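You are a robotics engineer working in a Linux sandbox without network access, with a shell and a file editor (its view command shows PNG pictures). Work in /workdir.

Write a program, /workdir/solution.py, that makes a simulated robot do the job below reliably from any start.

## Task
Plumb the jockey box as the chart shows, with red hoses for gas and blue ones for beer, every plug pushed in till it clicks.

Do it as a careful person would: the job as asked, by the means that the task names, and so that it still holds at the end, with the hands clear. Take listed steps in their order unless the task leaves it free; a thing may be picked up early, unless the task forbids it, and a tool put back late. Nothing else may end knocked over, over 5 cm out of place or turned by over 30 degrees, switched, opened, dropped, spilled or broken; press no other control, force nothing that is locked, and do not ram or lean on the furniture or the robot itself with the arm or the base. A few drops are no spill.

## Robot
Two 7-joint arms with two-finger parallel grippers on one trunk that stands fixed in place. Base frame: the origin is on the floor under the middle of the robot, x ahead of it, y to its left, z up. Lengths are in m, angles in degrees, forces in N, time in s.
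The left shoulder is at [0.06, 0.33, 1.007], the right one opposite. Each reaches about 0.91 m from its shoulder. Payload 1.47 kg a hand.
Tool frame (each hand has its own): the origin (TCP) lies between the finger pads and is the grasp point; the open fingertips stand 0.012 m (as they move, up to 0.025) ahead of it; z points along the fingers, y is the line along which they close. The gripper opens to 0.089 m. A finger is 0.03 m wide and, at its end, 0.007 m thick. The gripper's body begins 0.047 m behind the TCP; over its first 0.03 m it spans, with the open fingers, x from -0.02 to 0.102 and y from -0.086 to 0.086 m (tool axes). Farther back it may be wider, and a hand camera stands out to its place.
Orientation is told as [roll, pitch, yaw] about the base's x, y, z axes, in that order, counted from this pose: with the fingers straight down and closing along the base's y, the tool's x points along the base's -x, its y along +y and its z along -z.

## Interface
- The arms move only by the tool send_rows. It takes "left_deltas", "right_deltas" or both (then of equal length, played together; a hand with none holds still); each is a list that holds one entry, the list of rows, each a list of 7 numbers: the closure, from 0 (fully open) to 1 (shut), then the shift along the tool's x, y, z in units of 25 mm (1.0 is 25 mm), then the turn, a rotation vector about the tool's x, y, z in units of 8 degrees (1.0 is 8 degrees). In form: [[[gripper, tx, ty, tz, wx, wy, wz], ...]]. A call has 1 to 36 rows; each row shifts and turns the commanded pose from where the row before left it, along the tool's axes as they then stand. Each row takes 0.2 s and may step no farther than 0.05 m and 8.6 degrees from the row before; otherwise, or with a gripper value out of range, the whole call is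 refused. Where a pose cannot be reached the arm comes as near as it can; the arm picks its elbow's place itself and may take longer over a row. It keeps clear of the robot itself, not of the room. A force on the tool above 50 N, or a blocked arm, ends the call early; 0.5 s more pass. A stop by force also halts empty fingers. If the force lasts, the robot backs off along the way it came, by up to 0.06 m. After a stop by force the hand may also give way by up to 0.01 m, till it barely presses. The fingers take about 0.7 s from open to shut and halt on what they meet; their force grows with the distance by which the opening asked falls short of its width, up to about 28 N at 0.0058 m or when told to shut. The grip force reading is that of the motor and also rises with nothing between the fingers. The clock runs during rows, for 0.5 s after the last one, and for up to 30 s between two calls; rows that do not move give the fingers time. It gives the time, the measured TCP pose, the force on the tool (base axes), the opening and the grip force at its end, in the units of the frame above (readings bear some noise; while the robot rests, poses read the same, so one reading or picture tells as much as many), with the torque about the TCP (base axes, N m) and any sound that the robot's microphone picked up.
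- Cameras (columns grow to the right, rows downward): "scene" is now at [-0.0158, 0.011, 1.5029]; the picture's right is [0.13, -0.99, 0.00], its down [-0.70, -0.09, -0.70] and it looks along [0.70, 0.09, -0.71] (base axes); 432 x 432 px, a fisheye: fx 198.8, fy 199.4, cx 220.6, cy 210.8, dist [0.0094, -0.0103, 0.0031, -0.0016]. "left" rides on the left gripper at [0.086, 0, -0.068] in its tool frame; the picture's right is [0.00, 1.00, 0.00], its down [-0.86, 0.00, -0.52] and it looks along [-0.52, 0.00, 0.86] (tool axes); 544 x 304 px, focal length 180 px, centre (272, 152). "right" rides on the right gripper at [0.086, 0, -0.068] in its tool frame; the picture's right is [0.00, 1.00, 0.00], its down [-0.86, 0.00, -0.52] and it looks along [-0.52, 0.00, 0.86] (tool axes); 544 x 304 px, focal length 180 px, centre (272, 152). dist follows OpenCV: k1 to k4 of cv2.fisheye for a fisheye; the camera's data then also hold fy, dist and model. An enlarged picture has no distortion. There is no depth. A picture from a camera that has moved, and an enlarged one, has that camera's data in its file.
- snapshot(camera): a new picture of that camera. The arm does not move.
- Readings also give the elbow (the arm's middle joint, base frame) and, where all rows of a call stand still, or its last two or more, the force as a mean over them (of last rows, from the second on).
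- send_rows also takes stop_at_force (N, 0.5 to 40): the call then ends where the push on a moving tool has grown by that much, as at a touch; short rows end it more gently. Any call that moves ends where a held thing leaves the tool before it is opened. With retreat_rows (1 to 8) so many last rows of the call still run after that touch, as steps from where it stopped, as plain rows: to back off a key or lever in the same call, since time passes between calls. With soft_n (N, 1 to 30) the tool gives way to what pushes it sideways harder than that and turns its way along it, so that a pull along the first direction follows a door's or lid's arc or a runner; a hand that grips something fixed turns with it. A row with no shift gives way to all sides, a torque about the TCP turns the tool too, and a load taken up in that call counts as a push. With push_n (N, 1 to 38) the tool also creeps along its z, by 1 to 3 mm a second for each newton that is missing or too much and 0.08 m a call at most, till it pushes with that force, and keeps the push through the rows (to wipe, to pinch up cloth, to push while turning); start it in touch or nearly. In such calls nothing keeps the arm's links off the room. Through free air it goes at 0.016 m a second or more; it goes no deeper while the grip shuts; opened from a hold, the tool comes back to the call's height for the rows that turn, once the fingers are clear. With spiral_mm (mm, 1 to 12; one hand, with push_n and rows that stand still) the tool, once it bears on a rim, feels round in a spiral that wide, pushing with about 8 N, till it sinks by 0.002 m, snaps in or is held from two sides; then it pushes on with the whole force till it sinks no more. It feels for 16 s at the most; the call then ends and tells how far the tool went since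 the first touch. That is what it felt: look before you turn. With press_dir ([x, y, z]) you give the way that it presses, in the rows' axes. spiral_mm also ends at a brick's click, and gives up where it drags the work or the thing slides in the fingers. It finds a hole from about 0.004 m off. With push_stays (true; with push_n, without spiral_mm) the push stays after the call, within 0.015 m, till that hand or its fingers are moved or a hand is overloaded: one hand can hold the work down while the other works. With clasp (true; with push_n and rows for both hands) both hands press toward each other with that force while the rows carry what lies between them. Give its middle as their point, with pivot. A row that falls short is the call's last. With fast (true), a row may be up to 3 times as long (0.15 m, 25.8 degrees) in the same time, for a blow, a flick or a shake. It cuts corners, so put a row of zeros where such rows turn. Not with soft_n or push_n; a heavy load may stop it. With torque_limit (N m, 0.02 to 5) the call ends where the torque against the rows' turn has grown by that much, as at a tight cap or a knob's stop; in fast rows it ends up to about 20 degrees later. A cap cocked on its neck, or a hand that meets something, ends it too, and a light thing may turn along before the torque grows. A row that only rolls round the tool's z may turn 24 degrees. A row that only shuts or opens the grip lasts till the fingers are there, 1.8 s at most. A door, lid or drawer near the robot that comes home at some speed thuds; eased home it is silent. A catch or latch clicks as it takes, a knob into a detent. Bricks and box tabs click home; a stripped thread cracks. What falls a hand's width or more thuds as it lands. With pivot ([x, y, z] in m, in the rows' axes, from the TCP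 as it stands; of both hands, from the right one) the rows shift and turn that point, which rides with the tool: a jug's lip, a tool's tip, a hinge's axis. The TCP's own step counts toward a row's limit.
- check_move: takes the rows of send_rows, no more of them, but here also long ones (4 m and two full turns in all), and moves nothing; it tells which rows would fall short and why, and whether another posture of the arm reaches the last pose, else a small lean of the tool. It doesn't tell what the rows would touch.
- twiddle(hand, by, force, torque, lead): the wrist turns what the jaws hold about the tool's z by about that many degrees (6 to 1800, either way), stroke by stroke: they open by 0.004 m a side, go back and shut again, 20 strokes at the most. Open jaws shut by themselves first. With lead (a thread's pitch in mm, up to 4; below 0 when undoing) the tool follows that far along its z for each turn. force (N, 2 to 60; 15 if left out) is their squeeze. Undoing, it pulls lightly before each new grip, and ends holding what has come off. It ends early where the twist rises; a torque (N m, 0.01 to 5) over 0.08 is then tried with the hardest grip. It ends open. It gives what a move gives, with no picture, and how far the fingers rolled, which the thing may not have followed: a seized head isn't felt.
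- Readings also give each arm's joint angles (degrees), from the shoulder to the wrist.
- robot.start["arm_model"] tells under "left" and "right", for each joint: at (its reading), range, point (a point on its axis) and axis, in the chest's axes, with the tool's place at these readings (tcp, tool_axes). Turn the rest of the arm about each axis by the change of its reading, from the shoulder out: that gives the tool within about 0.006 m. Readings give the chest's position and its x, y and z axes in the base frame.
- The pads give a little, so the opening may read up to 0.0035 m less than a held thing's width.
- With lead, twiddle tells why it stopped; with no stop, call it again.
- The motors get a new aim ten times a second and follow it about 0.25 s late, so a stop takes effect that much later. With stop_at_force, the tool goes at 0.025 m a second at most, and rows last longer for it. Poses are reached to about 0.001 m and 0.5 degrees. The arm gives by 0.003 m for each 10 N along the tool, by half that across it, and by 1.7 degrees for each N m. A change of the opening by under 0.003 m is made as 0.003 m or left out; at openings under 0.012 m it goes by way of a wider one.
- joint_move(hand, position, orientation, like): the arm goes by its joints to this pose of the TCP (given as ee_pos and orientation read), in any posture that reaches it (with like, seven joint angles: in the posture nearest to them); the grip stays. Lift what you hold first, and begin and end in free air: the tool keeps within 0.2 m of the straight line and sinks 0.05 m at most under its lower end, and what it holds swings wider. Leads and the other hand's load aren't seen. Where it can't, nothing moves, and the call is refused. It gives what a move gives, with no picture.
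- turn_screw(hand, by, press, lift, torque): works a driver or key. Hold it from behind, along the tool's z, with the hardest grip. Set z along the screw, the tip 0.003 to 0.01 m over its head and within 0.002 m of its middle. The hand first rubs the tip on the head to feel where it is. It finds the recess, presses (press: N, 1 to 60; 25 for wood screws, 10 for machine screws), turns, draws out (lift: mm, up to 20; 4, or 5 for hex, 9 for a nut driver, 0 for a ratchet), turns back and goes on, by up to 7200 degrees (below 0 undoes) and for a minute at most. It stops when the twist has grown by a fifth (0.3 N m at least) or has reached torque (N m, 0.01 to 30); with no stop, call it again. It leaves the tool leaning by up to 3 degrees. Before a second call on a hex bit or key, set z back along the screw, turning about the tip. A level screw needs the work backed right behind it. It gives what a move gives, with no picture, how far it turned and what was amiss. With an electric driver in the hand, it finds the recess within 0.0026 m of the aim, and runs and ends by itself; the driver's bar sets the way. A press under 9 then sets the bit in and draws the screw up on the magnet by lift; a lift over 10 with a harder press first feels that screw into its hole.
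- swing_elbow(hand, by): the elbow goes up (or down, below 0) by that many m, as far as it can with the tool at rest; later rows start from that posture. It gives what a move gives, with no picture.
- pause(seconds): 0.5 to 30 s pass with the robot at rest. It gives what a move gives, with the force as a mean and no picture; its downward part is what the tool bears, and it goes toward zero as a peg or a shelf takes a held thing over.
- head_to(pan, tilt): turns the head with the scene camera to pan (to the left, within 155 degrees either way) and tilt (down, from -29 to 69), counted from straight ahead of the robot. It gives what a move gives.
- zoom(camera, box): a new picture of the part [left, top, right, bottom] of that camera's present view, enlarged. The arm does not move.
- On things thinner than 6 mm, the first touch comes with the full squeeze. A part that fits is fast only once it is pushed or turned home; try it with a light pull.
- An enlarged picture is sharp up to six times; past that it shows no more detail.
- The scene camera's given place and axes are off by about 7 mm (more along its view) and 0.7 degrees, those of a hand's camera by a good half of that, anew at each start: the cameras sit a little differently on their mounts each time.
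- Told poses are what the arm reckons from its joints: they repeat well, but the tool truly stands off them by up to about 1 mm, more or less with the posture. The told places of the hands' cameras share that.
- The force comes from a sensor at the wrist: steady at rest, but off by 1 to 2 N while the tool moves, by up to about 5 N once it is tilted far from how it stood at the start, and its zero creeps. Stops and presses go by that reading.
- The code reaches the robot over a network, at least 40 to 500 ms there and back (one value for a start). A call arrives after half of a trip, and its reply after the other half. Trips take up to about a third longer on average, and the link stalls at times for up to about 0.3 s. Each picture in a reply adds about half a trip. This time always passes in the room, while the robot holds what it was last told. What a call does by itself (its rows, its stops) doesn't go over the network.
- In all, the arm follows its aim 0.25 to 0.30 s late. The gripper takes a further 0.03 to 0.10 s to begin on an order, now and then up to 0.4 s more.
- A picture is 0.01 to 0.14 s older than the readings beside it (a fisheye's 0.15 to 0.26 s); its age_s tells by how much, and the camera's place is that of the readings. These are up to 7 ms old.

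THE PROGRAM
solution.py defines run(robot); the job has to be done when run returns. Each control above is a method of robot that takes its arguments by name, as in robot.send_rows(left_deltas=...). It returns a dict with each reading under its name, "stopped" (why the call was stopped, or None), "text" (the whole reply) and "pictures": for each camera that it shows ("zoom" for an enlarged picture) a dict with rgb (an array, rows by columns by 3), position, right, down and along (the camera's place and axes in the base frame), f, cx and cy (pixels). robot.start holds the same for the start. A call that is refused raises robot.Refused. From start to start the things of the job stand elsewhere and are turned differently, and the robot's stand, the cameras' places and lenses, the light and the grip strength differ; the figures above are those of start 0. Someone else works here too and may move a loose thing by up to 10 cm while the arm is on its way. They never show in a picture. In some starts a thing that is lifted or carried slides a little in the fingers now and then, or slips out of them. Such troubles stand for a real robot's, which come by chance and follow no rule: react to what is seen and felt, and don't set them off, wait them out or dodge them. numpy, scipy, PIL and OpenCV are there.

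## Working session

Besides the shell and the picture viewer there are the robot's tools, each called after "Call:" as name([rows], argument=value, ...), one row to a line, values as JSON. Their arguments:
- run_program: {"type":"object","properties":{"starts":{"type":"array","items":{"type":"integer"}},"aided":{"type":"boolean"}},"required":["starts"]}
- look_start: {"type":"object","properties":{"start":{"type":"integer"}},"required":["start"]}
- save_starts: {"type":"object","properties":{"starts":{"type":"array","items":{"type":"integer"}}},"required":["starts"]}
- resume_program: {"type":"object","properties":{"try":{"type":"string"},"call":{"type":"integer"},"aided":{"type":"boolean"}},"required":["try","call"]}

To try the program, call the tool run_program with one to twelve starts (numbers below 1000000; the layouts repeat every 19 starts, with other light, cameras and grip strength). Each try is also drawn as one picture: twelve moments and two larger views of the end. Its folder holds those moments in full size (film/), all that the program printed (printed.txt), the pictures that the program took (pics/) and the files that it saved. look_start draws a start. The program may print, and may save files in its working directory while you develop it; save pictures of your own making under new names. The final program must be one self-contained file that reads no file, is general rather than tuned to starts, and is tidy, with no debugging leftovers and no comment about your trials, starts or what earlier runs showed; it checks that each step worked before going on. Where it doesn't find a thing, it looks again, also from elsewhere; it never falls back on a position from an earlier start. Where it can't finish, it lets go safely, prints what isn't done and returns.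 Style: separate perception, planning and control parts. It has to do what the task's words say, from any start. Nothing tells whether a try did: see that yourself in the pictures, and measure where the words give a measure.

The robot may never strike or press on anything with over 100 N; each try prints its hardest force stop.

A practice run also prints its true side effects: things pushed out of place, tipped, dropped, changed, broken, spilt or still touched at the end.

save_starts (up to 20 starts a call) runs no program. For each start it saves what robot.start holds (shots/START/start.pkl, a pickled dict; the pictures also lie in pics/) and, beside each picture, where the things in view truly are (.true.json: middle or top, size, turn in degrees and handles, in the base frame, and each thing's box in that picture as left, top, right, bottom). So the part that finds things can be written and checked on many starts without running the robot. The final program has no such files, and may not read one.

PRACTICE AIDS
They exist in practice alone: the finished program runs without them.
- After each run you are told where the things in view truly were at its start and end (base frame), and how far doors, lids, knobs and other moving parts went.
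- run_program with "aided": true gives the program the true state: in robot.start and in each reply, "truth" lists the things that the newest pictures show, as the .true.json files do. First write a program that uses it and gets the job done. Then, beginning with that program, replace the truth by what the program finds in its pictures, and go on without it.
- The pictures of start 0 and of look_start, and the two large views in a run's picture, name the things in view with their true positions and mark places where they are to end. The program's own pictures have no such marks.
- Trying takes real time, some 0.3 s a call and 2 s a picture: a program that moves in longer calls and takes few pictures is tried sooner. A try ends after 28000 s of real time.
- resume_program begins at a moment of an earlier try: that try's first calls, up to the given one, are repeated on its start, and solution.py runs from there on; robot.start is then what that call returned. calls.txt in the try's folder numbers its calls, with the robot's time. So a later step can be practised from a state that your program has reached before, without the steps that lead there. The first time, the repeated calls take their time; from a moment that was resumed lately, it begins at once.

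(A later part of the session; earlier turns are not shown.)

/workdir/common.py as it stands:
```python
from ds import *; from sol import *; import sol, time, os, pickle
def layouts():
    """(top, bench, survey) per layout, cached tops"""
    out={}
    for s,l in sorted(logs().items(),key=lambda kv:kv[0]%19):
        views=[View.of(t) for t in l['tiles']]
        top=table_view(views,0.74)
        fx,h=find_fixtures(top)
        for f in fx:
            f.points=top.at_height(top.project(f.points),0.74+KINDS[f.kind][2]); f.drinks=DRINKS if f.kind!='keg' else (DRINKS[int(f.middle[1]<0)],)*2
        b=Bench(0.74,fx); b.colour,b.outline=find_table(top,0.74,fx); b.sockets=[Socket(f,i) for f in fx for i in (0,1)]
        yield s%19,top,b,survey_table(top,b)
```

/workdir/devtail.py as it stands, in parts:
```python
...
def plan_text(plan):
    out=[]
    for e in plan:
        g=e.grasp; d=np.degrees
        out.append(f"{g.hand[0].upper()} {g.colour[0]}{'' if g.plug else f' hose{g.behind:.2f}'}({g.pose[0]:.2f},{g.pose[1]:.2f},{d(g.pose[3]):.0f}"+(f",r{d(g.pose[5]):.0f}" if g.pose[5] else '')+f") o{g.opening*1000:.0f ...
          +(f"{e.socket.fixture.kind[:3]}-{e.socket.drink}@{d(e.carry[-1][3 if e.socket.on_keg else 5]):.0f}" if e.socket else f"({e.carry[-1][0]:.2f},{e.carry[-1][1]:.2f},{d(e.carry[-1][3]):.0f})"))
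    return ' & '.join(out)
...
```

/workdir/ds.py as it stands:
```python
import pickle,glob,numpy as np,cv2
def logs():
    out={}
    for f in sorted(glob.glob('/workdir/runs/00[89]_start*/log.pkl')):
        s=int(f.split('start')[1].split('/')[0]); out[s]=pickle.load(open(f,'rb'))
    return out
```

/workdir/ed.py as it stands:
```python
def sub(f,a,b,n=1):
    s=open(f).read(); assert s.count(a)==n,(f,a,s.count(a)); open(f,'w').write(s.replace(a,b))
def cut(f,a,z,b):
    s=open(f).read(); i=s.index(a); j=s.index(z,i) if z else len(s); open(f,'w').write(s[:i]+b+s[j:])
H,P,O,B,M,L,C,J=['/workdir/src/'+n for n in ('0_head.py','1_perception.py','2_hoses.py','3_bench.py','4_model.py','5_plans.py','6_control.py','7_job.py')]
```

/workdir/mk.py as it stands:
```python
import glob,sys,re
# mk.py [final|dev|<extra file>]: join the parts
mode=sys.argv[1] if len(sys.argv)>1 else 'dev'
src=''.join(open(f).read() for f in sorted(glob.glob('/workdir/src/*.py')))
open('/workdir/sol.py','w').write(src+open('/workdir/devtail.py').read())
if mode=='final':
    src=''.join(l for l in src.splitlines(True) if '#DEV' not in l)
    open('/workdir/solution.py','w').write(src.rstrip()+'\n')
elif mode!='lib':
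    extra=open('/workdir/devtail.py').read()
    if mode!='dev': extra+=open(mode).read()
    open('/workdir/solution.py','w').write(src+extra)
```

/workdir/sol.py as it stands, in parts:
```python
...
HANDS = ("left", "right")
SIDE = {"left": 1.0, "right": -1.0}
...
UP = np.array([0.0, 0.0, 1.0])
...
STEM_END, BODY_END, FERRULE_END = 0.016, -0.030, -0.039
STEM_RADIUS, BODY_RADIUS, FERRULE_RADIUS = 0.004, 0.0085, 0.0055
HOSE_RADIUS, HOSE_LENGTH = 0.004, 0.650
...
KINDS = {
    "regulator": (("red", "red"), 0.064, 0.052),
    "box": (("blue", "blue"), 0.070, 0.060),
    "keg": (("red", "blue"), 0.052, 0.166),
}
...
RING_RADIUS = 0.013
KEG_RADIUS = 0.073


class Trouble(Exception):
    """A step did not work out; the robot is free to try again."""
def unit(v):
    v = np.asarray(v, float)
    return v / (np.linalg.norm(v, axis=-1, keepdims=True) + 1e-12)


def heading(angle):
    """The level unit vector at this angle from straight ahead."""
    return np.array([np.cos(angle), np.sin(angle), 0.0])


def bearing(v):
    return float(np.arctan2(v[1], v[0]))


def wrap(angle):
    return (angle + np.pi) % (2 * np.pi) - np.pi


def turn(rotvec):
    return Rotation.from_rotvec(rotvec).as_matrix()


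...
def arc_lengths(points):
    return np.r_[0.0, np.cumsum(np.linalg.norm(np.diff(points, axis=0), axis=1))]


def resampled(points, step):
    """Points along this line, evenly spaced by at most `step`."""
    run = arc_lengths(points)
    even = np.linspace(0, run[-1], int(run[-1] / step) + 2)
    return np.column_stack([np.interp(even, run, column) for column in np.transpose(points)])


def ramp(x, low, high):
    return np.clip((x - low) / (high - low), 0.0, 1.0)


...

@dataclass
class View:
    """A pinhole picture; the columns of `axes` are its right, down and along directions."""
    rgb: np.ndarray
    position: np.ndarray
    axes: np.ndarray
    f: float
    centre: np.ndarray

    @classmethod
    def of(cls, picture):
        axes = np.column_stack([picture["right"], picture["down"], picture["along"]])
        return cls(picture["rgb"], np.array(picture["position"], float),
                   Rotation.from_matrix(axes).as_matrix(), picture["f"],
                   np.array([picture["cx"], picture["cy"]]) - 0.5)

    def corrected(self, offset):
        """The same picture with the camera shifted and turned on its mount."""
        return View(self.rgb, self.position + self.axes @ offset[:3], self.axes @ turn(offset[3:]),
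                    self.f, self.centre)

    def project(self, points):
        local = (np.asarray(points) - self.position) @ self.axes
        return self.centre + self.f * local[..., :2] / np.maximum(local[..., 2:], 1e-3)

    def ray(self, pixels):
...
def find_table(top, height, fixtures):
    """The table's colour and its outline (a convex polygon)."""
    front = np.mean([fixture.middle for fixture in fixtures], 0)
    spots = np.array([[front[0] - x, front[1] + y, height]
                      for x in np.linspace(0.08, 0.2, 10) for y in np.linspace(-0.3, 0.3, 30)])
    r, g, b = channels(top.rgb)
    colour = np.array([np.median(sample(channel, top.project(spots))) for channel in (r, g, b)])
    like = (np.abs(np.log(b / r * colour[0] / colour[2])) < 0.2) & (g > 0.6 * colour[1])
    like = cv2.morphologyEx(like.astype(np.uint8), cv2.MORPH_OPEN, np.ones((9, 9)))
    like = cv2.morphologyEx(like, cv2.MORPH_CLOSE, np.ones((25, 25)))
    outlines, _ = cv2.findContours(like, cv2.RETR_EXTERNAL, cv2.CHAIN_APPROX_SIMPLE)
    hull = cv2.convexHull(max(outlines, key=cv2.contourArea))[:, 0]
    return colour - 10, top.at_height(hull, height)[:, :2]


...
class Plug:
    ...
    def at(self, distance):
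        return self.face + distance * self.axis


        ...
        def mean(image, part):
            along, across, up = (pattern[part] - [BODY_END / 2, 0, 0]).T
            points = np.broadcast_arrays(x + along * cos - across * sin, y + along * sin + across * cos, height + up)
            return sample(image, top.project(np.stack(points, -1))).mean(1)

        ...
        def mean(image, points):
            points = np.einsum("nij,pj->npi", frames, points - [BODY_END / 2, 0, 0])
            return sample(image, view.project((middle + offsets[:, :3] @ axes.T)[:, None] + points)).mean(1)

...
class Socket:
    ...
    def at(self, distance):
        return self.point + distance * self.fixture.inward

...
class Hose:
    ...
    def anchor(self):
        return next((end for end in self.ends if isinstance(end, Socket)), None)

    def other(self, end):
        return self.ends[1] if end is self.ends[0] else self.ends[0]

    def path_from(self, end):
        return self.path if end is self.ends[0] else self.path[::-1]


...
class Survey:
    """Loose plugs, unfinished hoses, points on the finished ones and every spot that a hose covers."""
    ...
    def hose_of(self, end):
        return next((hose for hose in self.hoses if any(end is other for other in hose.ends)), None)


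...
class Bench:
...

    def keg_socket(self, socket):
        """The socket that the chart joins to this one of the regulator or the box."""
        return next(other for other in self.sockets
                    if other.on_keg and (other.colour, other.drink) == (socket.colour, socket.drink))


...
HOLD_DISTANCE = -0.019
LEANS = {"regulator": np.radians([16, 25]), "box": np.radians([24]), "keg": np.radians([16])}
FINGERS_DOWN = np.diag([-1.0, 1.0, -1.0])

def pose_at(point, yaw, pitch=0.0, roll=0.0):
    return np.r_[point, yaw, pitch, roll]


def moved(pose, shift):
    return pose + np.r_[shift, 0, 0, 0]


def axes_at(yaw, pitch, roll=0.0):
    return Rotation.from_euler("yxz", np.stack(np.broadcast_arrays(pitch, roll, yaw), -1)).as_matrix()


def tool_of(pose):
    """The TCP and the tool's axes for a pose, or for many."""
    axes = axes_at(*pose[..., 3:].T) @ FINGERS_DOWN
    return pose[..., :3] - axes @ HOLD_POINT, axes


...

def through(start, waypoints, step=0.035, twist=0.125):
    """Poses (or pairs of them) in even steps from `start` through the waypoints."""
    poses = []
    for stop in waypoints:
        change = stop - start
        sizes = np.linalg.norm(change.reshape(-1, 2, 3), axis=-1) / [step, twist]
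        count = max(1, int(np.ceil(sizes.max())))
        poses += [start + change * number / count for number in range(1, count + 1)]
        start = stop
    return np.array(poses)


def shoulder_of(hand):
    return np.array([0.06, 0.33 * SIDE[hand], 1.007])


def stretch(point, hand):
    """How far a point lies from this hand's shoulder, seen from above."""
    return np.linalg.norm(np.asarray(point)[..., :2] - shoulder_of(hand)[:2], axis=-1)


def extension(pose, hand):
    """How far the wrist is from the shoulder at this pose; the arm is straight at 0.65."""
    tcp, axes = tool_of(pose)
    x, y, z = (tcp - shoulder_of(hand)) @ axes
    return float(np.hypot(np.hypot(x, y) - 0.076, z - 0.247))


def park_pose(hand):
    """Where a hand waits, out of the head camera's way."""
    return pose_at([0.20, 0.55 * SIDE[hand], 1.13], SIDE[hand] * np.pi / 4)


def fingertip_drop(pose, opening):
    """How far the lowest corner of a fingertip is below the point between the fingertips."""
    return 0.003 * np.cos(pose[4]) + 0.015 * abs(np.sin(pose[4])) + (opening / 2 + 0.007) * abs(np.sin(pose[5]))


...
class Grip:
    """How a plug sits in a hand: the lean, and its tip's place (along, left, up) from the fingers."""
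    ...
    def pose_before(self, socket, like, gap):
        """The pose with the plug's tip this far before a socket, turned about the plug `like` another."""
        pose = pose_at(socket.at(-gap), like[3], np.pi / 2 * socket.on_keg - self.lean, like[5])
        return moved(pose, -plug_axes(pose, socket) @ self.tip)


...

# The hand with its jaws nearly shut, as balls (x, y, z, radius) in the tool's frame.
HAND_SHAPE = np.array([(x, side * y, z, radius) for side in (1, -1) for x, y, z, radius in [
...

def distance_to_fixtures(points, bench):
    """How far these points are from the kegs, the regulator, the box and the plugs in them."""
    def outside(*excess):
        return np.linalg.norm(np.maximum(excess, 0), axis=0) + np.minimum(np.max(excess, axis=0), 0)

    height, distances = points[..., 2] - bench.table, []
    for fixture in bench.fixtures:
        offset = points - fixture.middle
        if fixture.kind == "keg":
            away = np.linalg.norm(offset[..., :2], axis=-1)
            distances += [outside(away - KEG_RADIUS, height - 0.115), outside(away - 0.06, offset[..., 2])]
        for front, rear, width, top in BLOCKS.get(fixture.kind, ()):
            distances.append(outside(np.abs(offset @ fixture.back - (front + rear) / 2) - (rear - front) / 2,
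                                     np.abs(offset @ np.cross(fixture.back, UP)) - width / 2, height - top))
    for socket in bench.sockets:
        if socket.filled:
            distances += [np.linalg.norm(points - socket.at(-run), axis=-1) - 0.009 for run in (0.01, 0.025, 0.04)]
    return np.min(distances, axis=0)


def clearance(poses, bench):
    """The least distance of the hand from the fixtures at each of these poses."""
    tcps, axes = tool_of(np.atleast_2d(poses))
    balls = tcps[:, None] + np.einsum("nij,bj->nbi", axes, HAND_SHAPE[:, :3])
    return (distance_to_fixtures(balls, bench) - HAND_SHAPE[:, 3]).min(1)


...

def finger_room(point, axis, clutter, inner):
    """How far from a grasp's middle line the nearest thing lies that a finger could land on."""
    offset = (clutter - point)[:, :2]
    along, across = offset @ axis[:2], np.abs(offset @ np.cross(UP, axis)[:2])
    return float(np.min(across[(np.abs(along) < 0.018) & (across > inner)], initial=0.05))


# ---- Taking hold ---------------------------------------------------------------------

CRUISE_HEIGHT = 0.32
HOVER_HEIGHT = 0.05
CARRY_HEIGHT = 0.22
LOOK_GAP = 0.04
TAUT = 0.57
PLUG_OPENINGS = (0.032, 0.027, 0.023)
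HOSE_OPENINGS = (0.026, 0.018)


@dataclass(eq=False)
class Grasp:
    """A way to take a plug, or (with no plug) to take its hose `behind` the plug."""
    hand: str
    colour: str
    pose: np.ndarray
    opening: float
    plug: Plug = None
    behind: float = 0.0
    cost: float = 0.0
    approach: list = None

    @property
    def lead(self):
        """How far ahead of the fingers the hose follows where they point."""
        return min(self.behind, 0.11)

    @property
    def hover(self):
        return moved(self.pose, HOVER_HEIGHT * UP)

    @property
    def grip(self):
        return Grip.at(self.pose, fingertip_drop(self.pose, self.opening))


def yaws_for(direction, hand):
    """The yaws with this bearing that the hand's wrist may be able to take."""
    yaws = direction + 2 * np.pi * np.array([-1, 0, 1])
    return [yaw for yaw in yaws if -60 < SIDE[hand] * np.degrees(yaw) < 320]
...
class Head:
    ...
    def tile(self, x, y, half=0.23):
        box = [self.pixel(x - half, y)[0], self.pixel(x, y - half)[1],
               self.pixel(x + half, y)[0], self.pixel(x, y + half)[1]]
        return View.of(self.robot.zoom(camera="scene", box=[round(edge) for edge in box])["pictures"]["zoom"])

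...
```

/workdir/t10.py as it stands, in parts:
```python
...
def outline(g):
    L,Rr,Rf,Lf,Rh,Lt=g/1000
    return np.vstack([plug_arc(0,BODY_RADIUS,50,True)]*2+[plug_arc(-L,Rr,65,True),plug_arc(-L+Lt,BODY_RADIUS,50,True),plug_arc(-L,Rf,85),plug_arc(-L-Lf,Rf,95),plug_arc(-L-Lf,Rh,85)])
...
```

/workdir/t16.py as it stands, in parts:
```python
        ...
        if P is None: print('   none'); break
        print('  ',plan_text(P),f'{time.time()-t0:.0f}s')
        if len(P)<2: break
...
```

View /workdir/v/sv.png

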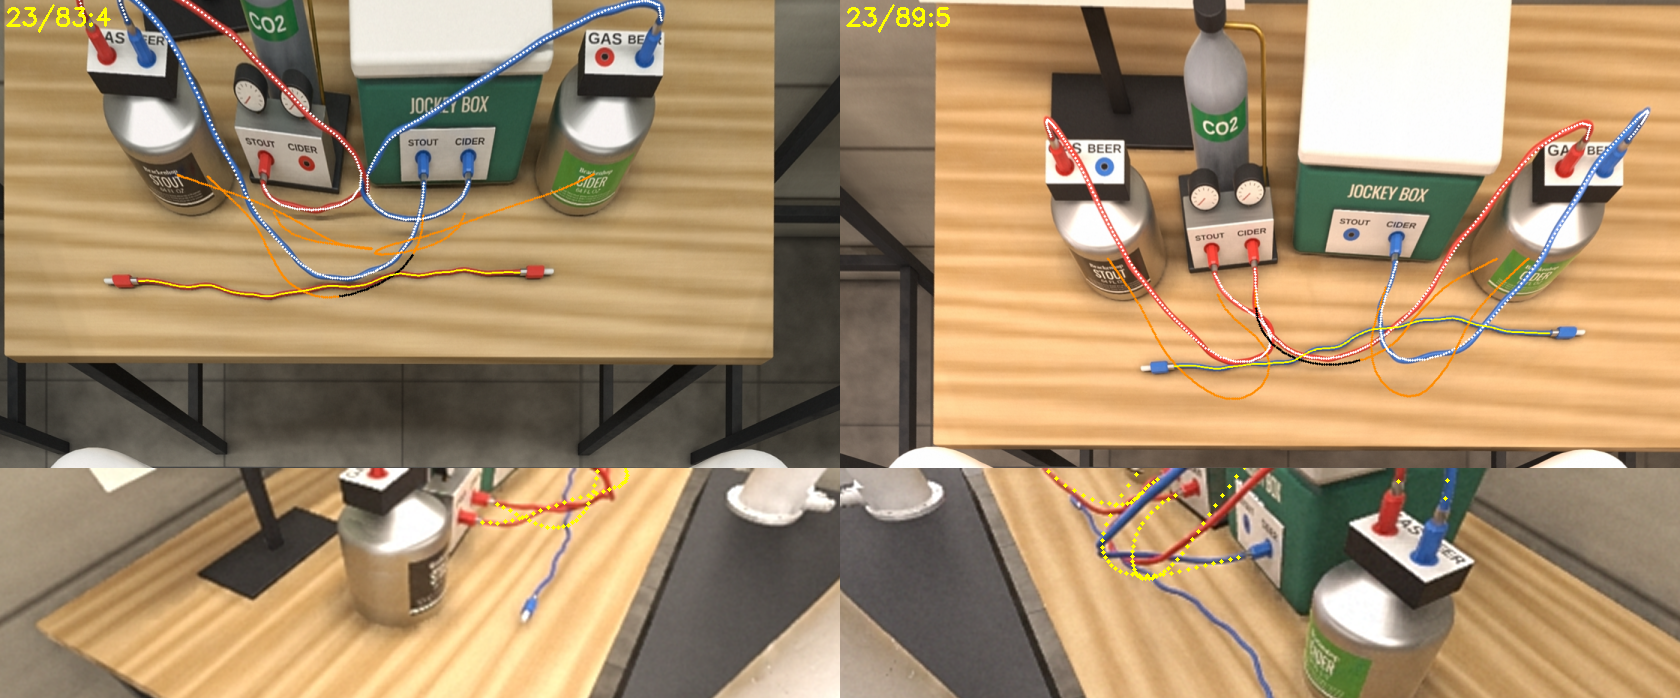

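```bash
cd /workdir && python - <<'E'
from ed import *
sub(H,'''    """The level unit vector at this angle from straight ahead."""
    return np.array([np.cos(angle), np.sin(angle), 0.0])''','''    """The level unit vector at this angle from straight ahead, or one for each of many."""
    return np.stack([np.cos(angle), np.sin(angle), np.zeros_like(angle)], -1)''')
sub(H,'KEG_RADIUS = 0.073\n','''KEG_RADIUS = 0.073
# The middle of the block on a keg lies this far behind its sockets.
KEG_BLOCK_OFFSET = 0.0065
''')
cut(B,'@dataclass\nclass Bench','    def keg_socket','''@dataclass
class Bench:
    """The table, what stands on it, and the poses at which taking hold has come to nothing."""
    table: float
    fixtures: list
    colour: np.ndarray = None
    outline: np.ndarray = None
    sockets: list = field(default_factory=list)
    misses: list = field(default_factory=list)

    @property
    def kegs(self):
        return [fixture for fixture in self.fixtures if fixture.kind == "keg"]

    def inside(self, points):
        """How far these points lie within the table's edge."""
        normals = unit(np.roll(self.outline, -1, 0) - self.outline)[:, ::-1] * [-1, 1]
        normals *= np.sign(np.sum((self.outline.mean(0) - self.outline) * normals, 1))[:, None]
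        return np.min(np.sum((np.asarray(points)[..., None, :2] - self.outline) * normals, -1), -1)

    def lean_of(self, keg):
        """The angle by which a keg is tipped, going by how high its top is."""
        return max(keg.middle[2] - self.table - KINDS["keg"][2], 0) / KEG_RADIUS

''')
sub(P,'''    hull = cv2.convexHull(max(outlines, key=cv2.contourArea))[:, 0]
''','''    hull = cv2.approxPolyDP(cv2.convexHull(max(outlines, key=cv2.contourArea)), 2, True)[:, 0]
''')
# model
sub(M,'''def through(''','''def rising(pose):
    """The way up out of a grasp, for each metre of height: straight, or along fingers that are rolled."""
    return UP + np.tan(pose[5]) * heading(pose[3] - np.pi / 2)


def through(''')
cut(M,'# The hand with its jaws','def distance_to_fixtures','''def hand_shape(opening):
    """The hand as balls (x, y, z, radius) in the tool's frame."""
    return np.array([(x, side * y, z, radius) for side in (1, -1) for x, y, z, radius in [
        (0, opening / 2, 0.012, 0.014), (0, opening / 2 + 0.005, -0.012, 0.015), (0, 0.038 + 0.36 * opening, -0.044, 0.016),
        (0, 0.024, -0.078, 0.027), (0, 0.024, -0.11, 0.027), (0, 0.024, -0.14, 0.027),
        (-0.04, 0.01, -0.088, 0.017), (-0.04, 0.01, -0.125, 0.017),
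        (0, 0.012, -0.18, 0.04), (0, 0, -0.23, 0.042), (0, 0, -0.28, 0.05),
        (0.088, 0, -0.072, 0.02), (0.05, 0, -0.11, 0.016)]])


''')
cut(M,'def clearance(','def finger_room','''def clearance(poses, bench, opening=0.02):
    """The least distance of the hand from the fixtures at each of these poses."""
    (tcps, axes), shape = tool_of(np.atleast_2d(poses)), hand_shape(opening)
    balls = tcps[:, None] + np.einsum("nij,bj->nbi", axes, shape[:, :3])
    return (distance_to_fixtures(balls, bench) - shape[:, 3]).min(1)


def way_is_clear(waypoints, bench, margin=0.004, loaded=False, opening=0.02):
    poses = np.vstack([waypoints[0], through(waypoints[0], waypoints[1:], step=0.012)])
    tips = poses[3:, :3] + 0.033 * axes_at(poses[3:, 3], poses[3:, 4] + LEANS["keg"][0])[..., 0]
    if loaded and distance_to_fixtures(tips, bench).min(initial=1) < 0.004:
        return False
    return clearance(poses, bench, opening).min() > margin


def room_along(points, yaws, runs, things):
    """How near, seen from above, these things come to spots so far ahead of each of the points."""
    tree = cKDTree(things[:, :2])
    return np.min([tree.query((points + run * heading(yaws))[..., :2])[0] for run in runs], axis=0)


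def overhang(points, yaws, strands, bench):
    """How much the finished hoses, which arch over the table, are in the way of a hand at these points.

    From BLOCKED on, one could get between the fingers; less is for those that the hand would push aside.
    """
    high = strands[strands[:, 2] > bench.table + 0.05]
    return (20 * np.maximum(0.045 - room_along(points, yaws, (0.01, -0.02), strands), 0)
            + 3 * np.maximum(0.05 - room_along(points, yaws, (-0.06, -0.09, -0.12), high), 0))


''')
sub(M,'FINGERS_DOWN = ','BLOCKED = 0.3\nFINGERS_DOWN = ')
open(L,'w').write('''

# ---- Taking hold ---------------------------------------------------------------------

CRUISE_HEIGHT = 0.32
HOVER_HEIGHT = 0.05
CARRY_HEIGHT = 0.22
LOOK_GAP = 0.04
TAUT = 0.57
PLUG_OPENINGS = (0.032, 0.027, 0.023)
HOSE_OPENINGS = (0.026, 0.018)
# How a hand may stand over what it takes: (turn from the way that the plug points, lean, roll).
FOR_SOCKET = {kind: [(0, lean, roll) for lean in leans for roll in (0, -0.16, 0.16)] for kind, leans in LEANS.items()}
FOR_PLUG_SHIFT = [(flip, 0.17 * (not roll), roll) for flip in (0, np.pi) for roll in (0, -0.16, 0.16, -0.3, 0.3, -0.42, 0.42)]
FOR_HOSE_SHIFT = [(flip, 0, roll) for flip in (0, np.pi) for roll in (0, -0.2, 0.2)]


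@dataclass(eq=False)
class Grasp:
    """A way to take a plug, or (with no plug) to take its hose `behind` the plug."""
    hand: str
    colour: str
    pose: np.ndarray
    flip: float
    opening: float
    plug: Plug = None
    behind: float = 0.0
    cost: float = 0.0
    approach: list = None

    @property
    def lead(self):
        """How far ahead of the fingers the hose follows where they point."""
        return min(self.behind, 0.13)

    @property
    def hover(self):
        return moved(self.pose, HOVER_HEIGHT * rising(self.pose))

    @property
    def grip(self):
        return Grip.at(self.pose, fingertip_drop(self.pose, self.opening))


def can_face(yaw, hand):
    """Whether the hand's wrist may be able to take this yaw."""
    return -60 < SIDE[hand] * np.degrees(yaw) < 320


def aloft(pose, hand, bench):
    """The pose above this one from which the hand travels, drawn in where the arm is short."""
    shoulder = shoulder_of(hand)[:2]
    reach = np.clip(stretch(pose, hand), 0.26, 0.55)
    return pose_at(np.r_[shoulder + reach * unit(pose[:2] - shoulder), bench.table + CRUISE_HEIGHT], pose[3], -0.15)


def has_approach(grasp, bench):
    """Find a way from the waiting place to just over a grasp; False if the hand has no room there."""
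    if grasp.approach is None:
        top = aloft(grasp.pose, grasp.hand, bench)
        ways = ([moved(top, [-back, 0, 0]), moved(grasp.hover, [-back / 3, 0, 0.04]), grasp.hover] for back in (0, 0.05, 0.1))
        grasp.approach = next((way for way in ways if way_is_clear([park_pose(grasp.hand)] + way + [grasp.pose], bench,
                                                                   opening=grasp.opening)), [])
    return bool(grasp.approach)


def grasps_at(point, axis, openings, others, stances, hands, survey, bench, **what):
    """The ways for these hands to close their fingers round what lies at this point along this axis."""
    room = finger_room(point, axis, others)
    widest = next((opening for opening in openings if opening / 2 + 0.008 < room), None)
    if widest is None or bench.inside(point) < 0.012:
        return
    for hand, (flip, lean, roll), turns in itertools.product(hands, stances, (-1, 0, 1)):
        pose = pose_at(point, bearing(axis) + flip + 2 * np.pi * turns, -lean, roll)
        misses = sum(np.linalg.norm(miss[:3] - point) < 0.012 and abs(miss[3] - pose[3]) < 0.5 for miss in bench.misses)
        if not can_face(pose[3], hand) or misses > 1 or extension(pose, hand) > 0.63 or stretch(point, hand) < 0.17:
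            continue
        opening, hindered = min(widest, openings[1]) if roll else widest, overhang(point, pose[3], survey.strands, bench)
        if hindered < BLOCKED and clearance(pose, bench, opening)[0] > 0.004:
            yield Grasp(hand, pose=pose, flip=flip, opening=opening, **what,
                        cost=8 * (openings[0] - opening) + 0.6 * abs(roll) + 0.5 * abs(lean - stances[0][1]) * (not roll) + hindered
                        + 0.1 * misses + max(stretch(point, hand) - 0.5, 0) + 0.03 * abs(SIDE[hand] * pose[3] - np.pi / 2))


def clutter_round(plug, survey):
    """All that lies on the table but the plug itself."""
    offset = survey.clutter - plug.face
    along, across = offset @ plug.axis, offset @ np.cross(UP, plug.axis)
    own = (np.abs(across) < 0.016) & (along > BODY_END - 0.012) & (along < 0.012)
    others = [other.at(run) for other in survey.plugs if other is not plug for run in np.arange(BODY_END, STEM_END, 0.003)]
    paths = [hose.path for hose in survey.hoses if hose is not survey.hose_of(plug)]
    return np.vstack([survey.clutter[~own], np.reshape(others, (-1, 3))] + paths)


def clutter_beside(hose, survey):
    """All that lies on the table but this hose and its plugs."""
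    own = np.vstack([hose.path] + [end.at(run) for end in hose.ends if end for run in np.arange(FERRULE_END, 0.005, 0.003)])
    widths = np.where(np.arange(len(own)) < len(hose.path), 0.008, 0.016)
    distances, nearest = cKDTree(own[:, :2]).query(survey.clutter[:, :2])
    return np.vstack([survey.clutter[distances > widths[nearest]]] + [other.path for other in survey.hoses if other is not hose])


def plug_grasps(plug, stances, survey, bench, hands=HANDS):
    """The ways to take a plug straight from the table, the best first."""
    if not isinstance(plug, Plug):
        return []
    grasps = grasps_at(plug.at(HOLD_DISTANCE), plug.axis, PLUG_OPENINGS, clutter_round(plug, survey), stances, hands,
                       survey, bench, colour=plug.colour, plug=plug)
    return sorted((grasp for grasp in grasps if has_approach(grasp, bench)), key=lambda grasp: grasp.cost)


def hose_grasps(hose, end, survey, bench, hands):
    """The ways to take a hose near one end."""
    path, others = hose.path_from(end), clutter_beside(hose, survey)
    run = arc_lengths(path)
    for distance in np.arange(0.025, min(run[-1] - 0.02, 0.36 - hose.hidden(end)), 0.015):
        ahead, point, back = (path[np.searchsorted(run, distance + shift)] for shift in (-0.015, 0, 0.015))
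        behind = distance + hose.hidden(end) + HOLD_DISTANCE - FERRULE_END
        for grasp in grasps_at(point, heading(bearing(ahead - back)), HOSE_OPENINGS, others, FOR_HOSE_SHIFT, hands,
                               survey, bench, colour=hose.colour, behind=behind):
            grasp.cost += 0.15 + 1.5 * behind
            yield grasp


# ---- Carrying ------------------------------------------------------------------------

@dataclass(eq=False)
class Errand:
    """One hand's part of a plan: take hold, lift (in step with the other hand, if that has a
    part too), and carry to a socket or to a place on the table."""
    grasp: Grasp
    lift: list
    carry: list
    socket: Socket = None
    tipping: "Tipping" = None

    @property
    def waypoints(self):
        end = [self.grasp.grip.pose_before(self.socket, self.carry[-1], -STEM_END - 0.008)] if self.socket else []
        return self.grasp.approach + [self.grasp.pose] + self.lift + self.carry + end


def lifted(grasp, rise, back):
    """The pose to which a hand rises from a grasp, drawing back along the hose and coming upright."""
    away = min(2 * rise, 0.1) * (rising(grasp.pose) - UP) - back * heading(grasp.pose[3] + grasp.flip)
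    return pose_at(grasp.pose[:3] + rise * UP + away, *grasp.pose[3:5])


def has_room_at(socket, grip, like, hand, bench):
    way = [grip.pose_before(socket, like, gap) for gap in (LOOK_GAP, -STEM_END)]
    return extension(way[1], hand) < 0.615 and way_is_clear(way, bench)


def ways_to_panel(start, grip, hand, socket, bench):
    """Ways to a socket of the regulator or the box, the plainest first."""
    for roll in sorted(np.linspace(-0.9, 0.9, 13), key=abs):
        like = pose_at(socket.point, bearing(socket.fixture.back), 0, roll)
        if abs(like[3] - start[3]) < np.radians(280) and has_room_at(socket, grip, like, hand, bench):
            staged = moved(grip.pose_before(socket, like, LOOK_GAP + 0.025), 0.02 * UP)
            for share, back in ((0.7, 0.02), (0.7, 0.07), (0.2, 0.07), (0.2, 0.14)):
                middle = moved(start + share * (staged - start), [-back, 0, 0.02])
                yield [middle, staged, grip.pose_before(socket, like, LOOK_GAP)]


def ways_to_keg(start, grip, hand, socket, bench):
    """Ways to a socket on a keg; the hand tips over while it points across, where the wrist turns freely."""
    for angle in (120, 105, 135, 90, 150, 160, 170, 75, 185):
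        like = pose_at(socket.point, SIDE[hand] * np.radians(angle))
        if has_room_at(socket, grip, like, hand, bench):
            over = grip.pose_before(socket, like, LOOK_GAP)
            for back in (0.08, 0.15):
                middle = pose_at(over[:3] + [-back, 0, 0.03], SIDE[hand] * np.radians(min(angle, 120)), 0.75 * over[4])
                yield [middle, moved(over, [-0.02, 0, 0.03]), over]


def way_to(socket, start, grip, hand, bench, tether=None):
    """The best clear way to a socket that leaves slack in a hose tied at `tether`; None if there is none."""
    ways = (ways_to_keg if socket.on_keg else ways_to_panel)(start, grip, hand, socket, bench)
    return next((way for way in ways if is_slack([start] + way, tether) and way_is_clear([start] + way, bench, loaded=True)), None)


def is_slack(way, tether):
    if tether is None:
        return True
    spans = [np.linalg.norm(pose[:3] - tether) for pose in way]
    return max(spans) <= max(spans[0], TAUT)


def tether_of(hose):
    return hose.anchor and hose.anchor.at(FERRULE_END)


def lifting_ways(hose, grasps, sockets, survey, bench):
    """Ways on which both hands raise a hose, round the front of any that arch over it, and bring it before its sockets."""
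    side, (panel, keg) = SIDE[grasps[1].hand], (socket.point for socket in sockets)
    waiting = np.array([keg[0] - 0.19, panel[1] + side * min(side * (keg[1] - panel[1]) + 0.1, 0.42), bench.table + CARRY_HEIGHT])
    ends = [pose_at(point, SIDE[grasp.hand] * np.pi / 2, grasp.pose[4])
            for grasp, point in zip(grasps, (waiting - [0, 0.5 * side, 0], waiting))]
    firsts = [lifted(grasp, 0.05, 0.015) for grasp in grasps]
    middle = np.mean(firsts, 0)[:3]

    def stage(span, front, height):
        share = min(span / np.linalg.norm(firsts[0][:3] - firsts[1][:3]), 1)
        points = [middle + share * (first[:3] - middle) for first in firsts]
        return [pose_at([max(min(point[0], front), 0.22), point[1], bench.table + height], *first[3:5])
                for point, first in zip(points, firsts)]

    routes = [[stage(0.56, max(first[0] for first in firsts) - back, CARRY_HEIGHT)] for back in (0.0, 0.04, 0.08)]
    front = survey.strands[:, 0].min(initial=np.inf) - 0.05
    if front < hose.path[:, 0].max():
        routes.insert(0, [stage(0.63, front, 0.15), stage(0.58, front, CARRY_HEIGHT + 0.08)])
    for route in routes:
        ways = [list(way) for way in zip(firsts, *route, ends)]
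        if all(way_is_clear([grasp.pose] + way, bench, loaded=True) for grasp, way in zip(grasps, ways)):
            yield ways


def two_handed_plans(hose, panel, survey, bench):
    """Plans that take a hose by both its plugs and connect it, first at the panel, then at the keg."""
    sockets = (panel, bench.keg_socket(panel))
    hands = HANDS[::-1] if sockets[1].point[1] > panel.point[1] else HANDS
    if not all(isinstance(end, Plug) for end in hose.ends):
        return
    plugs = sorted(hose.ends, key=lambda plug: SIDE[hands[1]] * plug.face[1])
    if abs(plugs[0].face[1] - plugs[1].face[1]) < 0.26:
        return
    choices = [plug_grasps(plug, FOR_SOCKET[socket.fixture.kind], survey, bench, [hand])
               for plug, socket, hand in zip(plugs, sockets, hands)]
    for grasps in sorted(itertools.product(*choices), key=lambda pair: pair[0].cost + pair[1].cost):
        for lifts in itertools.islice(lifting_ways(hose, grasps, sockets, survey, bench), 2):
            carries = [way_to(socket, lift[-1], grasp.grip, grasp.hand, bench, tether) for grasp, lift, socket, tether
                       in zip(grasps, lifts, sockets, (lifts[1][-1][:3], panel.at(FERRULE_END)))]
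            if all(carries):
                yield [Errand(*parts) for parts in zip(grasps, lifts, carries, sockets)]


def one_handed_plans(hose, end, socket, survey, bench):
    """Plans that take one plug and push it into this socket."""
    for grasp in plug_grasps(end, FOR_SOCKET[socket.fixture.kind], survey, bench):
        lift = lifted(grasp, 0.12 if socket.on_keg else 0.06, 0.025)
        way = way_to(socket, lift, grasp.grip, grasp.hand, bench, tether_of(hose))
        if way and way_is_clear([grasp.pose, lift], bench):
            yield [Errand(grasp, [lift], way, socket)]


# ---- Moving a plug to a better place -------------------------------------------------

def taker_of(hose, end, bench):
    """The hand that is to bring this end of a hose to its socket."""
    path = hose.path_from(end)
    point = bench.keg_socket(hose.anchor).point if hose.anchor else path[0]
    return HANDS[int(point[1] < path[-1, 1])]


def taking_costs(points, yaws, hand, others, survey, bench):
    """How hard it would be for this hand to take a plug that lies at each of these points with these yaws."""
    reach, inside = stretch(points, hand), bench.inside(points)
    poses = np.column_stack([points, yaws, np.full(len(yaws), -LEANS["box"][0]), np.zeros(len(yaws))])
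    free, room = clearance(poses, bench, PLUG_OPENINGS[0]), room_along(points, yaws, (-0.02, 0, 0.02), others)
    return (3 * np.maximum(reach - 0.55, 0) + 3 * np.maximum(0.24 - reach, 0) + 0.3 * ramp(free, 0.025, -0.005)
            + 0.3 * ramp(room, 0.038, 0.015) + 2 * np.maximum(0.07 - inside, 0) + 0.3 * ramp(inside, 0.03, 0.0)
            + np.minimum(overhang(points, yaws, survey.strands, bench), 0.5)
            + 2 * np.maximum(np.abs(wrap(SIDE[hand] * yaws - np.radians(100))) - np.radians(90), 0))


def resting_costs(hand, tether, others, survey, bench):
    """Places (x, y, z, yaw) in which a plug could be left for this hand, and how hard it would be to take there."""
    grid = np.array(list(itertools.product(np.arange(0.22, 0.72, 0.015), np.arange(-0.66, 0.67, 0.02), [bench.table + BODY_RADIUS])))
    grid = grid[(distance_to_fixtures(grid, bench) > 0.05) & (bench.inside(grid) > 0.03)]
    if tether is not None:
        grid = grid[np.linalg.norm(grid - tether, axis=1) < TAUT - 0.02]
    yaws = SIDE[hand] * np.radians(np.arange(10, 195, 20))
    places = np.column_stack([np.repeat(grid, len(yaws), 0), np.tile(yaws, len(grid))])
    return places, taking_costs(places[:, :3], places[:, 3], hand, others, survey, bench)


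def trailing_costs(hose, end, others, survey, bench):
    """How far the hose may be drawn along its own track, and how hard the plug at this end is to take then."""
    path = hose.path_from(end)
    track = resampled(np.vstack([end.at(HOLD_DISTANCE), path[::10]]) if end else path[::10], 0.01)
    track[:, 2] = bench.table + BODY_RADIUS
    outward = -np.gradient(track, axis=0)
    yaws = np.arctan2(outward[:, 1], outward[:, 0])
    return arc_lengths(track) + hose.hidden(end), taking_costs(track, yaws, taker_of(hose, end, bench), others, survey, bench)


def moving_costs(grasp, start, path, places):
    """For laying the plug of a hose that runs along `path` in each of these places: the hand's poses,
    their costs, and by how much the rest of the hose is drawn along.

    A hose stays as it was laid if it was pulled there; pushed back along itself, it bulges and springs.
    """
    run, axes = arc_lengths(path), heading(places[:, 3])
    holds, turns = places[:, :3] - grasp.lead * axes, wrap(places[:, 3] + grasp.flip - start[3])
    travel = np.linalg.norm((holds - start[:3])[:, :2], axis=1)
    roots = path[np.minimum(np.searchsorted(run, grasp.behind + 0.3 + travel), len(path) - 1)]
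    drawn = np.linalg.norm(holds - roots, axis=1) - np.linalg.norm(start[:3] - roots, axis=1)
    poses = np.column_stack([holds, start[3] + turns, np.full(len(holds), grasp.pose[4]), np.zeros(len(holds))])
    costs = (0.6 * travel + 0.05 * np.abs(turns) + 0.5 * (1 - np.sum(unit(holds - roots) * axes, 1))
             + 1.5 * np.maximum(-drawn - 0.01, 0) + 2 * np.maximum(stretch(holds, grasp.hand) - 0.6, 0))
    return poses, costs, drawn


def ways_down(grasp, start, height, poses, tether, bench):
    """Clear ways from `start` to these poses; the last stretch lays the dangling end out."""
    for pose in poses:
        way = [moved(pose, height * UP + 0.3 * grasp.lead * heading(pose[3] + grasp.flip)), moved(pose, 0.012 * UP)]
        if (can_face(pose[3], grasp.hand) and bench.inside(pose) > 0.02 and is_slack([start] + way, tether)
                and way_is_clear([start] + way, bench, loaded=True, opening=grasp.opening)):
            yield way


def shifting_errands(hose, stuck, handles, survey, bench, hands=HANDS, least=0.04):
    """Errands that take a hose by or near one of the `handles` (its ends) and leave both plugs easier
    to take, the `stuck` one at least so far from where it is; the best first."""
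    others, tether, options = clutter_beside(hose, survey), tether_of(hose), []
    for end in handles:
        grasps = plug_grasps(end, FOR_PLUG_SHIFT, survey, bench, hands) + list(hose_grasps(hose, end, survey, bench, hands))
        path, far = hose.path_from(end), hose.other(end)
        places, resting = resting_costs(taker_of(hose, end, bench), tether, others, survey, bench)
        for grasp in sorted(grasps, key=lambda grasp: grasp.cost)[:30]:
            poses, costs, drawn = moving_costs(grasp, grasp.pose, path, places)
            if not hose.anchor:
                costs += np.interp(drawn, *trailing_costs(hose, far, others, survey, bench))
            moved_by = np.linalg.norm(poses[:, :2] - grasp.pose[:2], axis=1) - 0.2 * grasp.behind if end is stuck else drawn
            costs = np.where(moved_by > least, costs + resting + grasp.cost, np.inf)
            options += [(costs[i], grasp, poses[i]) for i in np.argsort(costs)[:3] if np.isfinite(costs[i])]
    for _, grasp, pose in sorted(options, key=lambda option: option[0]):
        rise = 0.04 + 0.5 * grasp.lead
        lift = lifted(grasp, rise, 0.005 + 0.1 * grasp.lead)
        if has_approach(grasp, bench) and way_is_clear([grasp.pose, lift], bench):
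            for way in ways_down(grasp, lift, rise, [pose], tether, bench):
                yield Errand(grasp, [lift], way)


def shifting_plans(hose, stuck, survey, bench):
    handles = [end for end in hose.ends if not isinstance(end, Socket)]
    return ([errand] for errand in shifting_errands(hose, stuck, handles, survey, bench))


# ---- A hose under a keg --------------------------------------------------------------

@dataclass
class Tipping:
    """How a hand tips a keg back on its rim by the block on its top, and stands it upright again."""
    hand: str
    keg: Fixture
    approach: list
    back: list
    down: list


def tipping_of(keg, rim_distance, bench):
    """Tip a keg till a plug can pass under it, so far from the point of the rim that it stands on."""
    hand, lean = HANDS[int(keg.middle[1] < 0)], bench.lean_of(keg)
    hinge = np.cross(UP, keg.back)
    pivot = keg.middle + turn(lean * hinge) @ (KEG_RADIUS * keg.back - KINDS["keg"][2] * UP)
    grip = (KEG_BLOCK_OFFSET - KEG_RADIUS) * keg.back + (KINDS["keg"][2] - 0.01) * UP

    def holding(angle):
        return pose_at(pivot + turn(angle * hinge) @ grip, bearing(keg.back) + SIDE[hand] * np.pi / 2, 0.6, SIDE[hand] * angle)

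    most = np.arcsin(min(0.026 / rim_distance, 0.35))
    over = moved(holding(lean), 0.06 * UP)
    return Tipping(hand, keg, [aloft(over, hand, bench), over, holding(lean)],
                   [holding(angle) for angle in np.linspace(lean, most, 6)[1:]], [holding(angle) for angle in np.linspace(most, 0, 6)[1:]])


def keg_on(hose, bench):
    """The keg that stands on a hose, if any."""
    return next((keg for keg in bench.kegs if np.linalg.norm((hose.path - keg.middle)[:, :2], axis=1).min()
                 < KEG_RADIUS - 0.006 + min(0.5 * bench.lean_of(keg), 0.012)), None)


def unpinning_plans(hose, keg, survey, bench):
    """Plans in which one hand tips a keg and the other draws the hose out from under it."""
    stuck = min(hose.ends, key=lambda end: np.linalg.norm(hose.path_from(end)[0] - keg.middle))
    path = hose.path_from(stuck)
    away = np.linalg.norm((path - keg.middle)[:, :2], axis=1)
    tipping = tipping_of(keg, KEG_RADIUS + (keg.middle - path[away.argmin()]) @ keg.back, bench)
    least = arc_lengths(path)[away < KEG_RADIUS + 0.02][-1] + hose.hidden(stuck) + STEM_END - FERRULE_END
    for errand in shifting_errands(hose, stuck, [hose.other(stuck)], survey, bench, set(HANDS) - {tipping.hand}, least):
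        errand.tipping = tipping
        yield [errand]


# ---- What to do next -----------------------------------------------------------------

def open_panels(hose, bench):
    """The sockets of the regulator or the box that a loose hose could go to."""
    return [socket for socket in bench.sockets if socket.colour == hose.colour and not socket.on_keg and not socket.filled]


def finishing_plans(hose, survey, bench):
    """Plans for the free end of a hose that is plugged in at a panel."""
    end = hose.other(hose.anchor)
    yield from itertools.islice(one_handed_plans(hose, end, bench.keg_socket(hose.anchor), survey, bench), 8)
    yield from shifting_plans(hose, end, survey, bench)


def freeing_plans(hose, survey, bench, seen):
    """Plans that move a plug which the hand on its side could not take on a table as `seen`."""
    for end in hose.ends:
        if not plug_grasps(end, FOR_SOCKET["box"], seen, bench, [taker_of(hose, end, bench)]):
            yield from itertools.islice(shifting_plans(hose, end, survey, bench), 6)


def starting_plans(hose, survey, bench):
    """Plans that plug in one end of a loose hose."""
    for end, panel in itertools.product(hose.ends, open_panels(hose, bench)):
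        yield from one_handed_plans(hose, end, panel, survey, bench)


def plans(survey, bench):
    """Every plan worth trying, the best first.

    Plugs are first brought out from close by the fixtures. Then the hoses are finished one by one: the
    uppermost first, so that no other comes up with it; and as a finished hose arches over the table,
    those at the back and those with far to go, which arch out least, before the rest.
    """
    options, bare = [], Survey([], [], np.zeros((0, 3)), np.zeros((0, 3)))
    for hose in survey.hoses:
        cost, panels, keg = 4 * hose.burden - 2 * hose.path[:, 0].mean(), open_panels(hose, bench), keg_on(hose, bench)
        if hose.anchor:
            options.append((2 * hose.burden - 4, finishing_plans(hose, survey, bench)))
        elif keg:
            options.append((-8, unpinning_plans(hose, keg, survey, bench)))
        else:
            options += [(cost - 2 * np.linalg.norm(panel.point - bench.keg_socket(panel).point),
                         two_handed_plans(hose, panel, survey, bench)) for panel in panels]
            if all(hose.ends):
                options.append((cost / 4 - 3, freeing_plans(hose, survey, bench, bare)))
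            options += [(cost + 0.2, freeing_plans(hose, survey, bench, survey)), (cost + 8, starting_plans(hose, survey, bench))]
    for _, some in sorted(options, key=lambda option: option[0]):
        yield from itertools.islice(some, 16)
''')
sub(M,'def finger_room(point, axis, clutter, inner):','def finger_room(point, axis, clutter):')
sub(M,'across[(np.abs(along) < 0.018) & (across > inner)]','across[np.abs(along) < 0.018]')
sub(O,'''    def path_from(self, end):''','''    def hidden(self, end):
        """How much of the hose lies out of sight at this end."""
        return 0.0 if end else max(HOSE_LENGTH - arc_lengths(self.path)[-1], 0)

    def path_from(self, end):''')
sub('devtail.py',"""+(f",r{d(g.pose[5]):.0f}" if g.pose[5] else '')""","""+(f",r{d(g.pose[5]):.0f}" if g.pose[5] else '')+(' flip' if g.flip else '')+(' TIP' if e.tipping else '')""")
E
python mk.py lib; cat > t20.py <<'E'
from common import *
for k,top,b,sv in layouts():
    t0=time.time(); P=next(plans(sv,b),None)
    d=min(np.linalg.norm((h.path-g.middle)[:,:2],axis=1).min() for h in sv.hoses for g in b.kegs)
    print(k,f'd{d:.3f}',plan_text(P).replace('0.','.') if P else None,f'{time.time()-t0:.0f}s')
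E
python t20.py
```

```text
0 d0.121 L r(.54,.43,89) o32 -> reg-cider@-0 & R r(.52,-.25,-92) o27 -> keg-cider@-120 0s
1 d0.069 L r(.44,.48,271 flip) o32 -> (.38,.52,270) 1s
2 d0.107 L r(.38,.36,95) o32 -> reg-cider@-17 & R r(.43,-.30,-86) o32 -> keg-cider@-120 0s
3 d0.085 L r(.52,.28,70) o32 -> (.47,.44,90) 1s
4 d0.095 R b(.43,-.55,-101) o32 -> (.43,-.62,-90) 1s
5 d0.085 L r(.48,.27,97,r-9) o27 -> (.43,.40,90) 1s
6 d0.075 R b(.55,-.49,-89) o32 -> (.55,-.54,-90) 1s
7 d0.118 R b(.52,-.29,-89) o32 -> box-stout@-0 & L b(.51,.38,92) o32 -> keg-stout@120 0s
8 d0.135 L r(.39,.31,91) o32 -> reg-cider@-0 & R r(.40,-.37,-90,r9) o27 -> keg-cider@-120 0s
9 d0.108 L r(.39,.35,91) o32 -> (.38,.40,90) 1s
10 d0.085 L r(.42,.32,268 flip) o32 -> (.41,.46,270) 1s
11 d0.115 L r(.42,.38,87,r-17) o27 -> (.41,.48,90) 1s
12 d0.055 R r hose.08(.58,-.06,-106,r11 TIP) o18 -> (.49,-.30,-90) 0s
13 d0.111 R r(.34,-.46,-96) o32 -> (.26,-.48,-90) 1s
14 d0.037 L b(.50,.23,96,r-24 TIP) o27 -> (.40,.52,90) 0s
15 d0.100 L r(.48,.35,89,r-9) o27 -> reg-cider@-0 & R r(.45,-.31,-92,r9) o27 -> keg-cider@-120 0s
16 d0.119 R r(.52,-.29,-90,r9) o27 -> (.53,-.42,-90) 1s
17 d0.102 R r hose.15(.47,-.14,-91) o26 -> (.41,-.27,-90) 1s
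18 d0.115 L r hose.04(.40,.38,82) o26 -> (.34,.48,90) 1s
```

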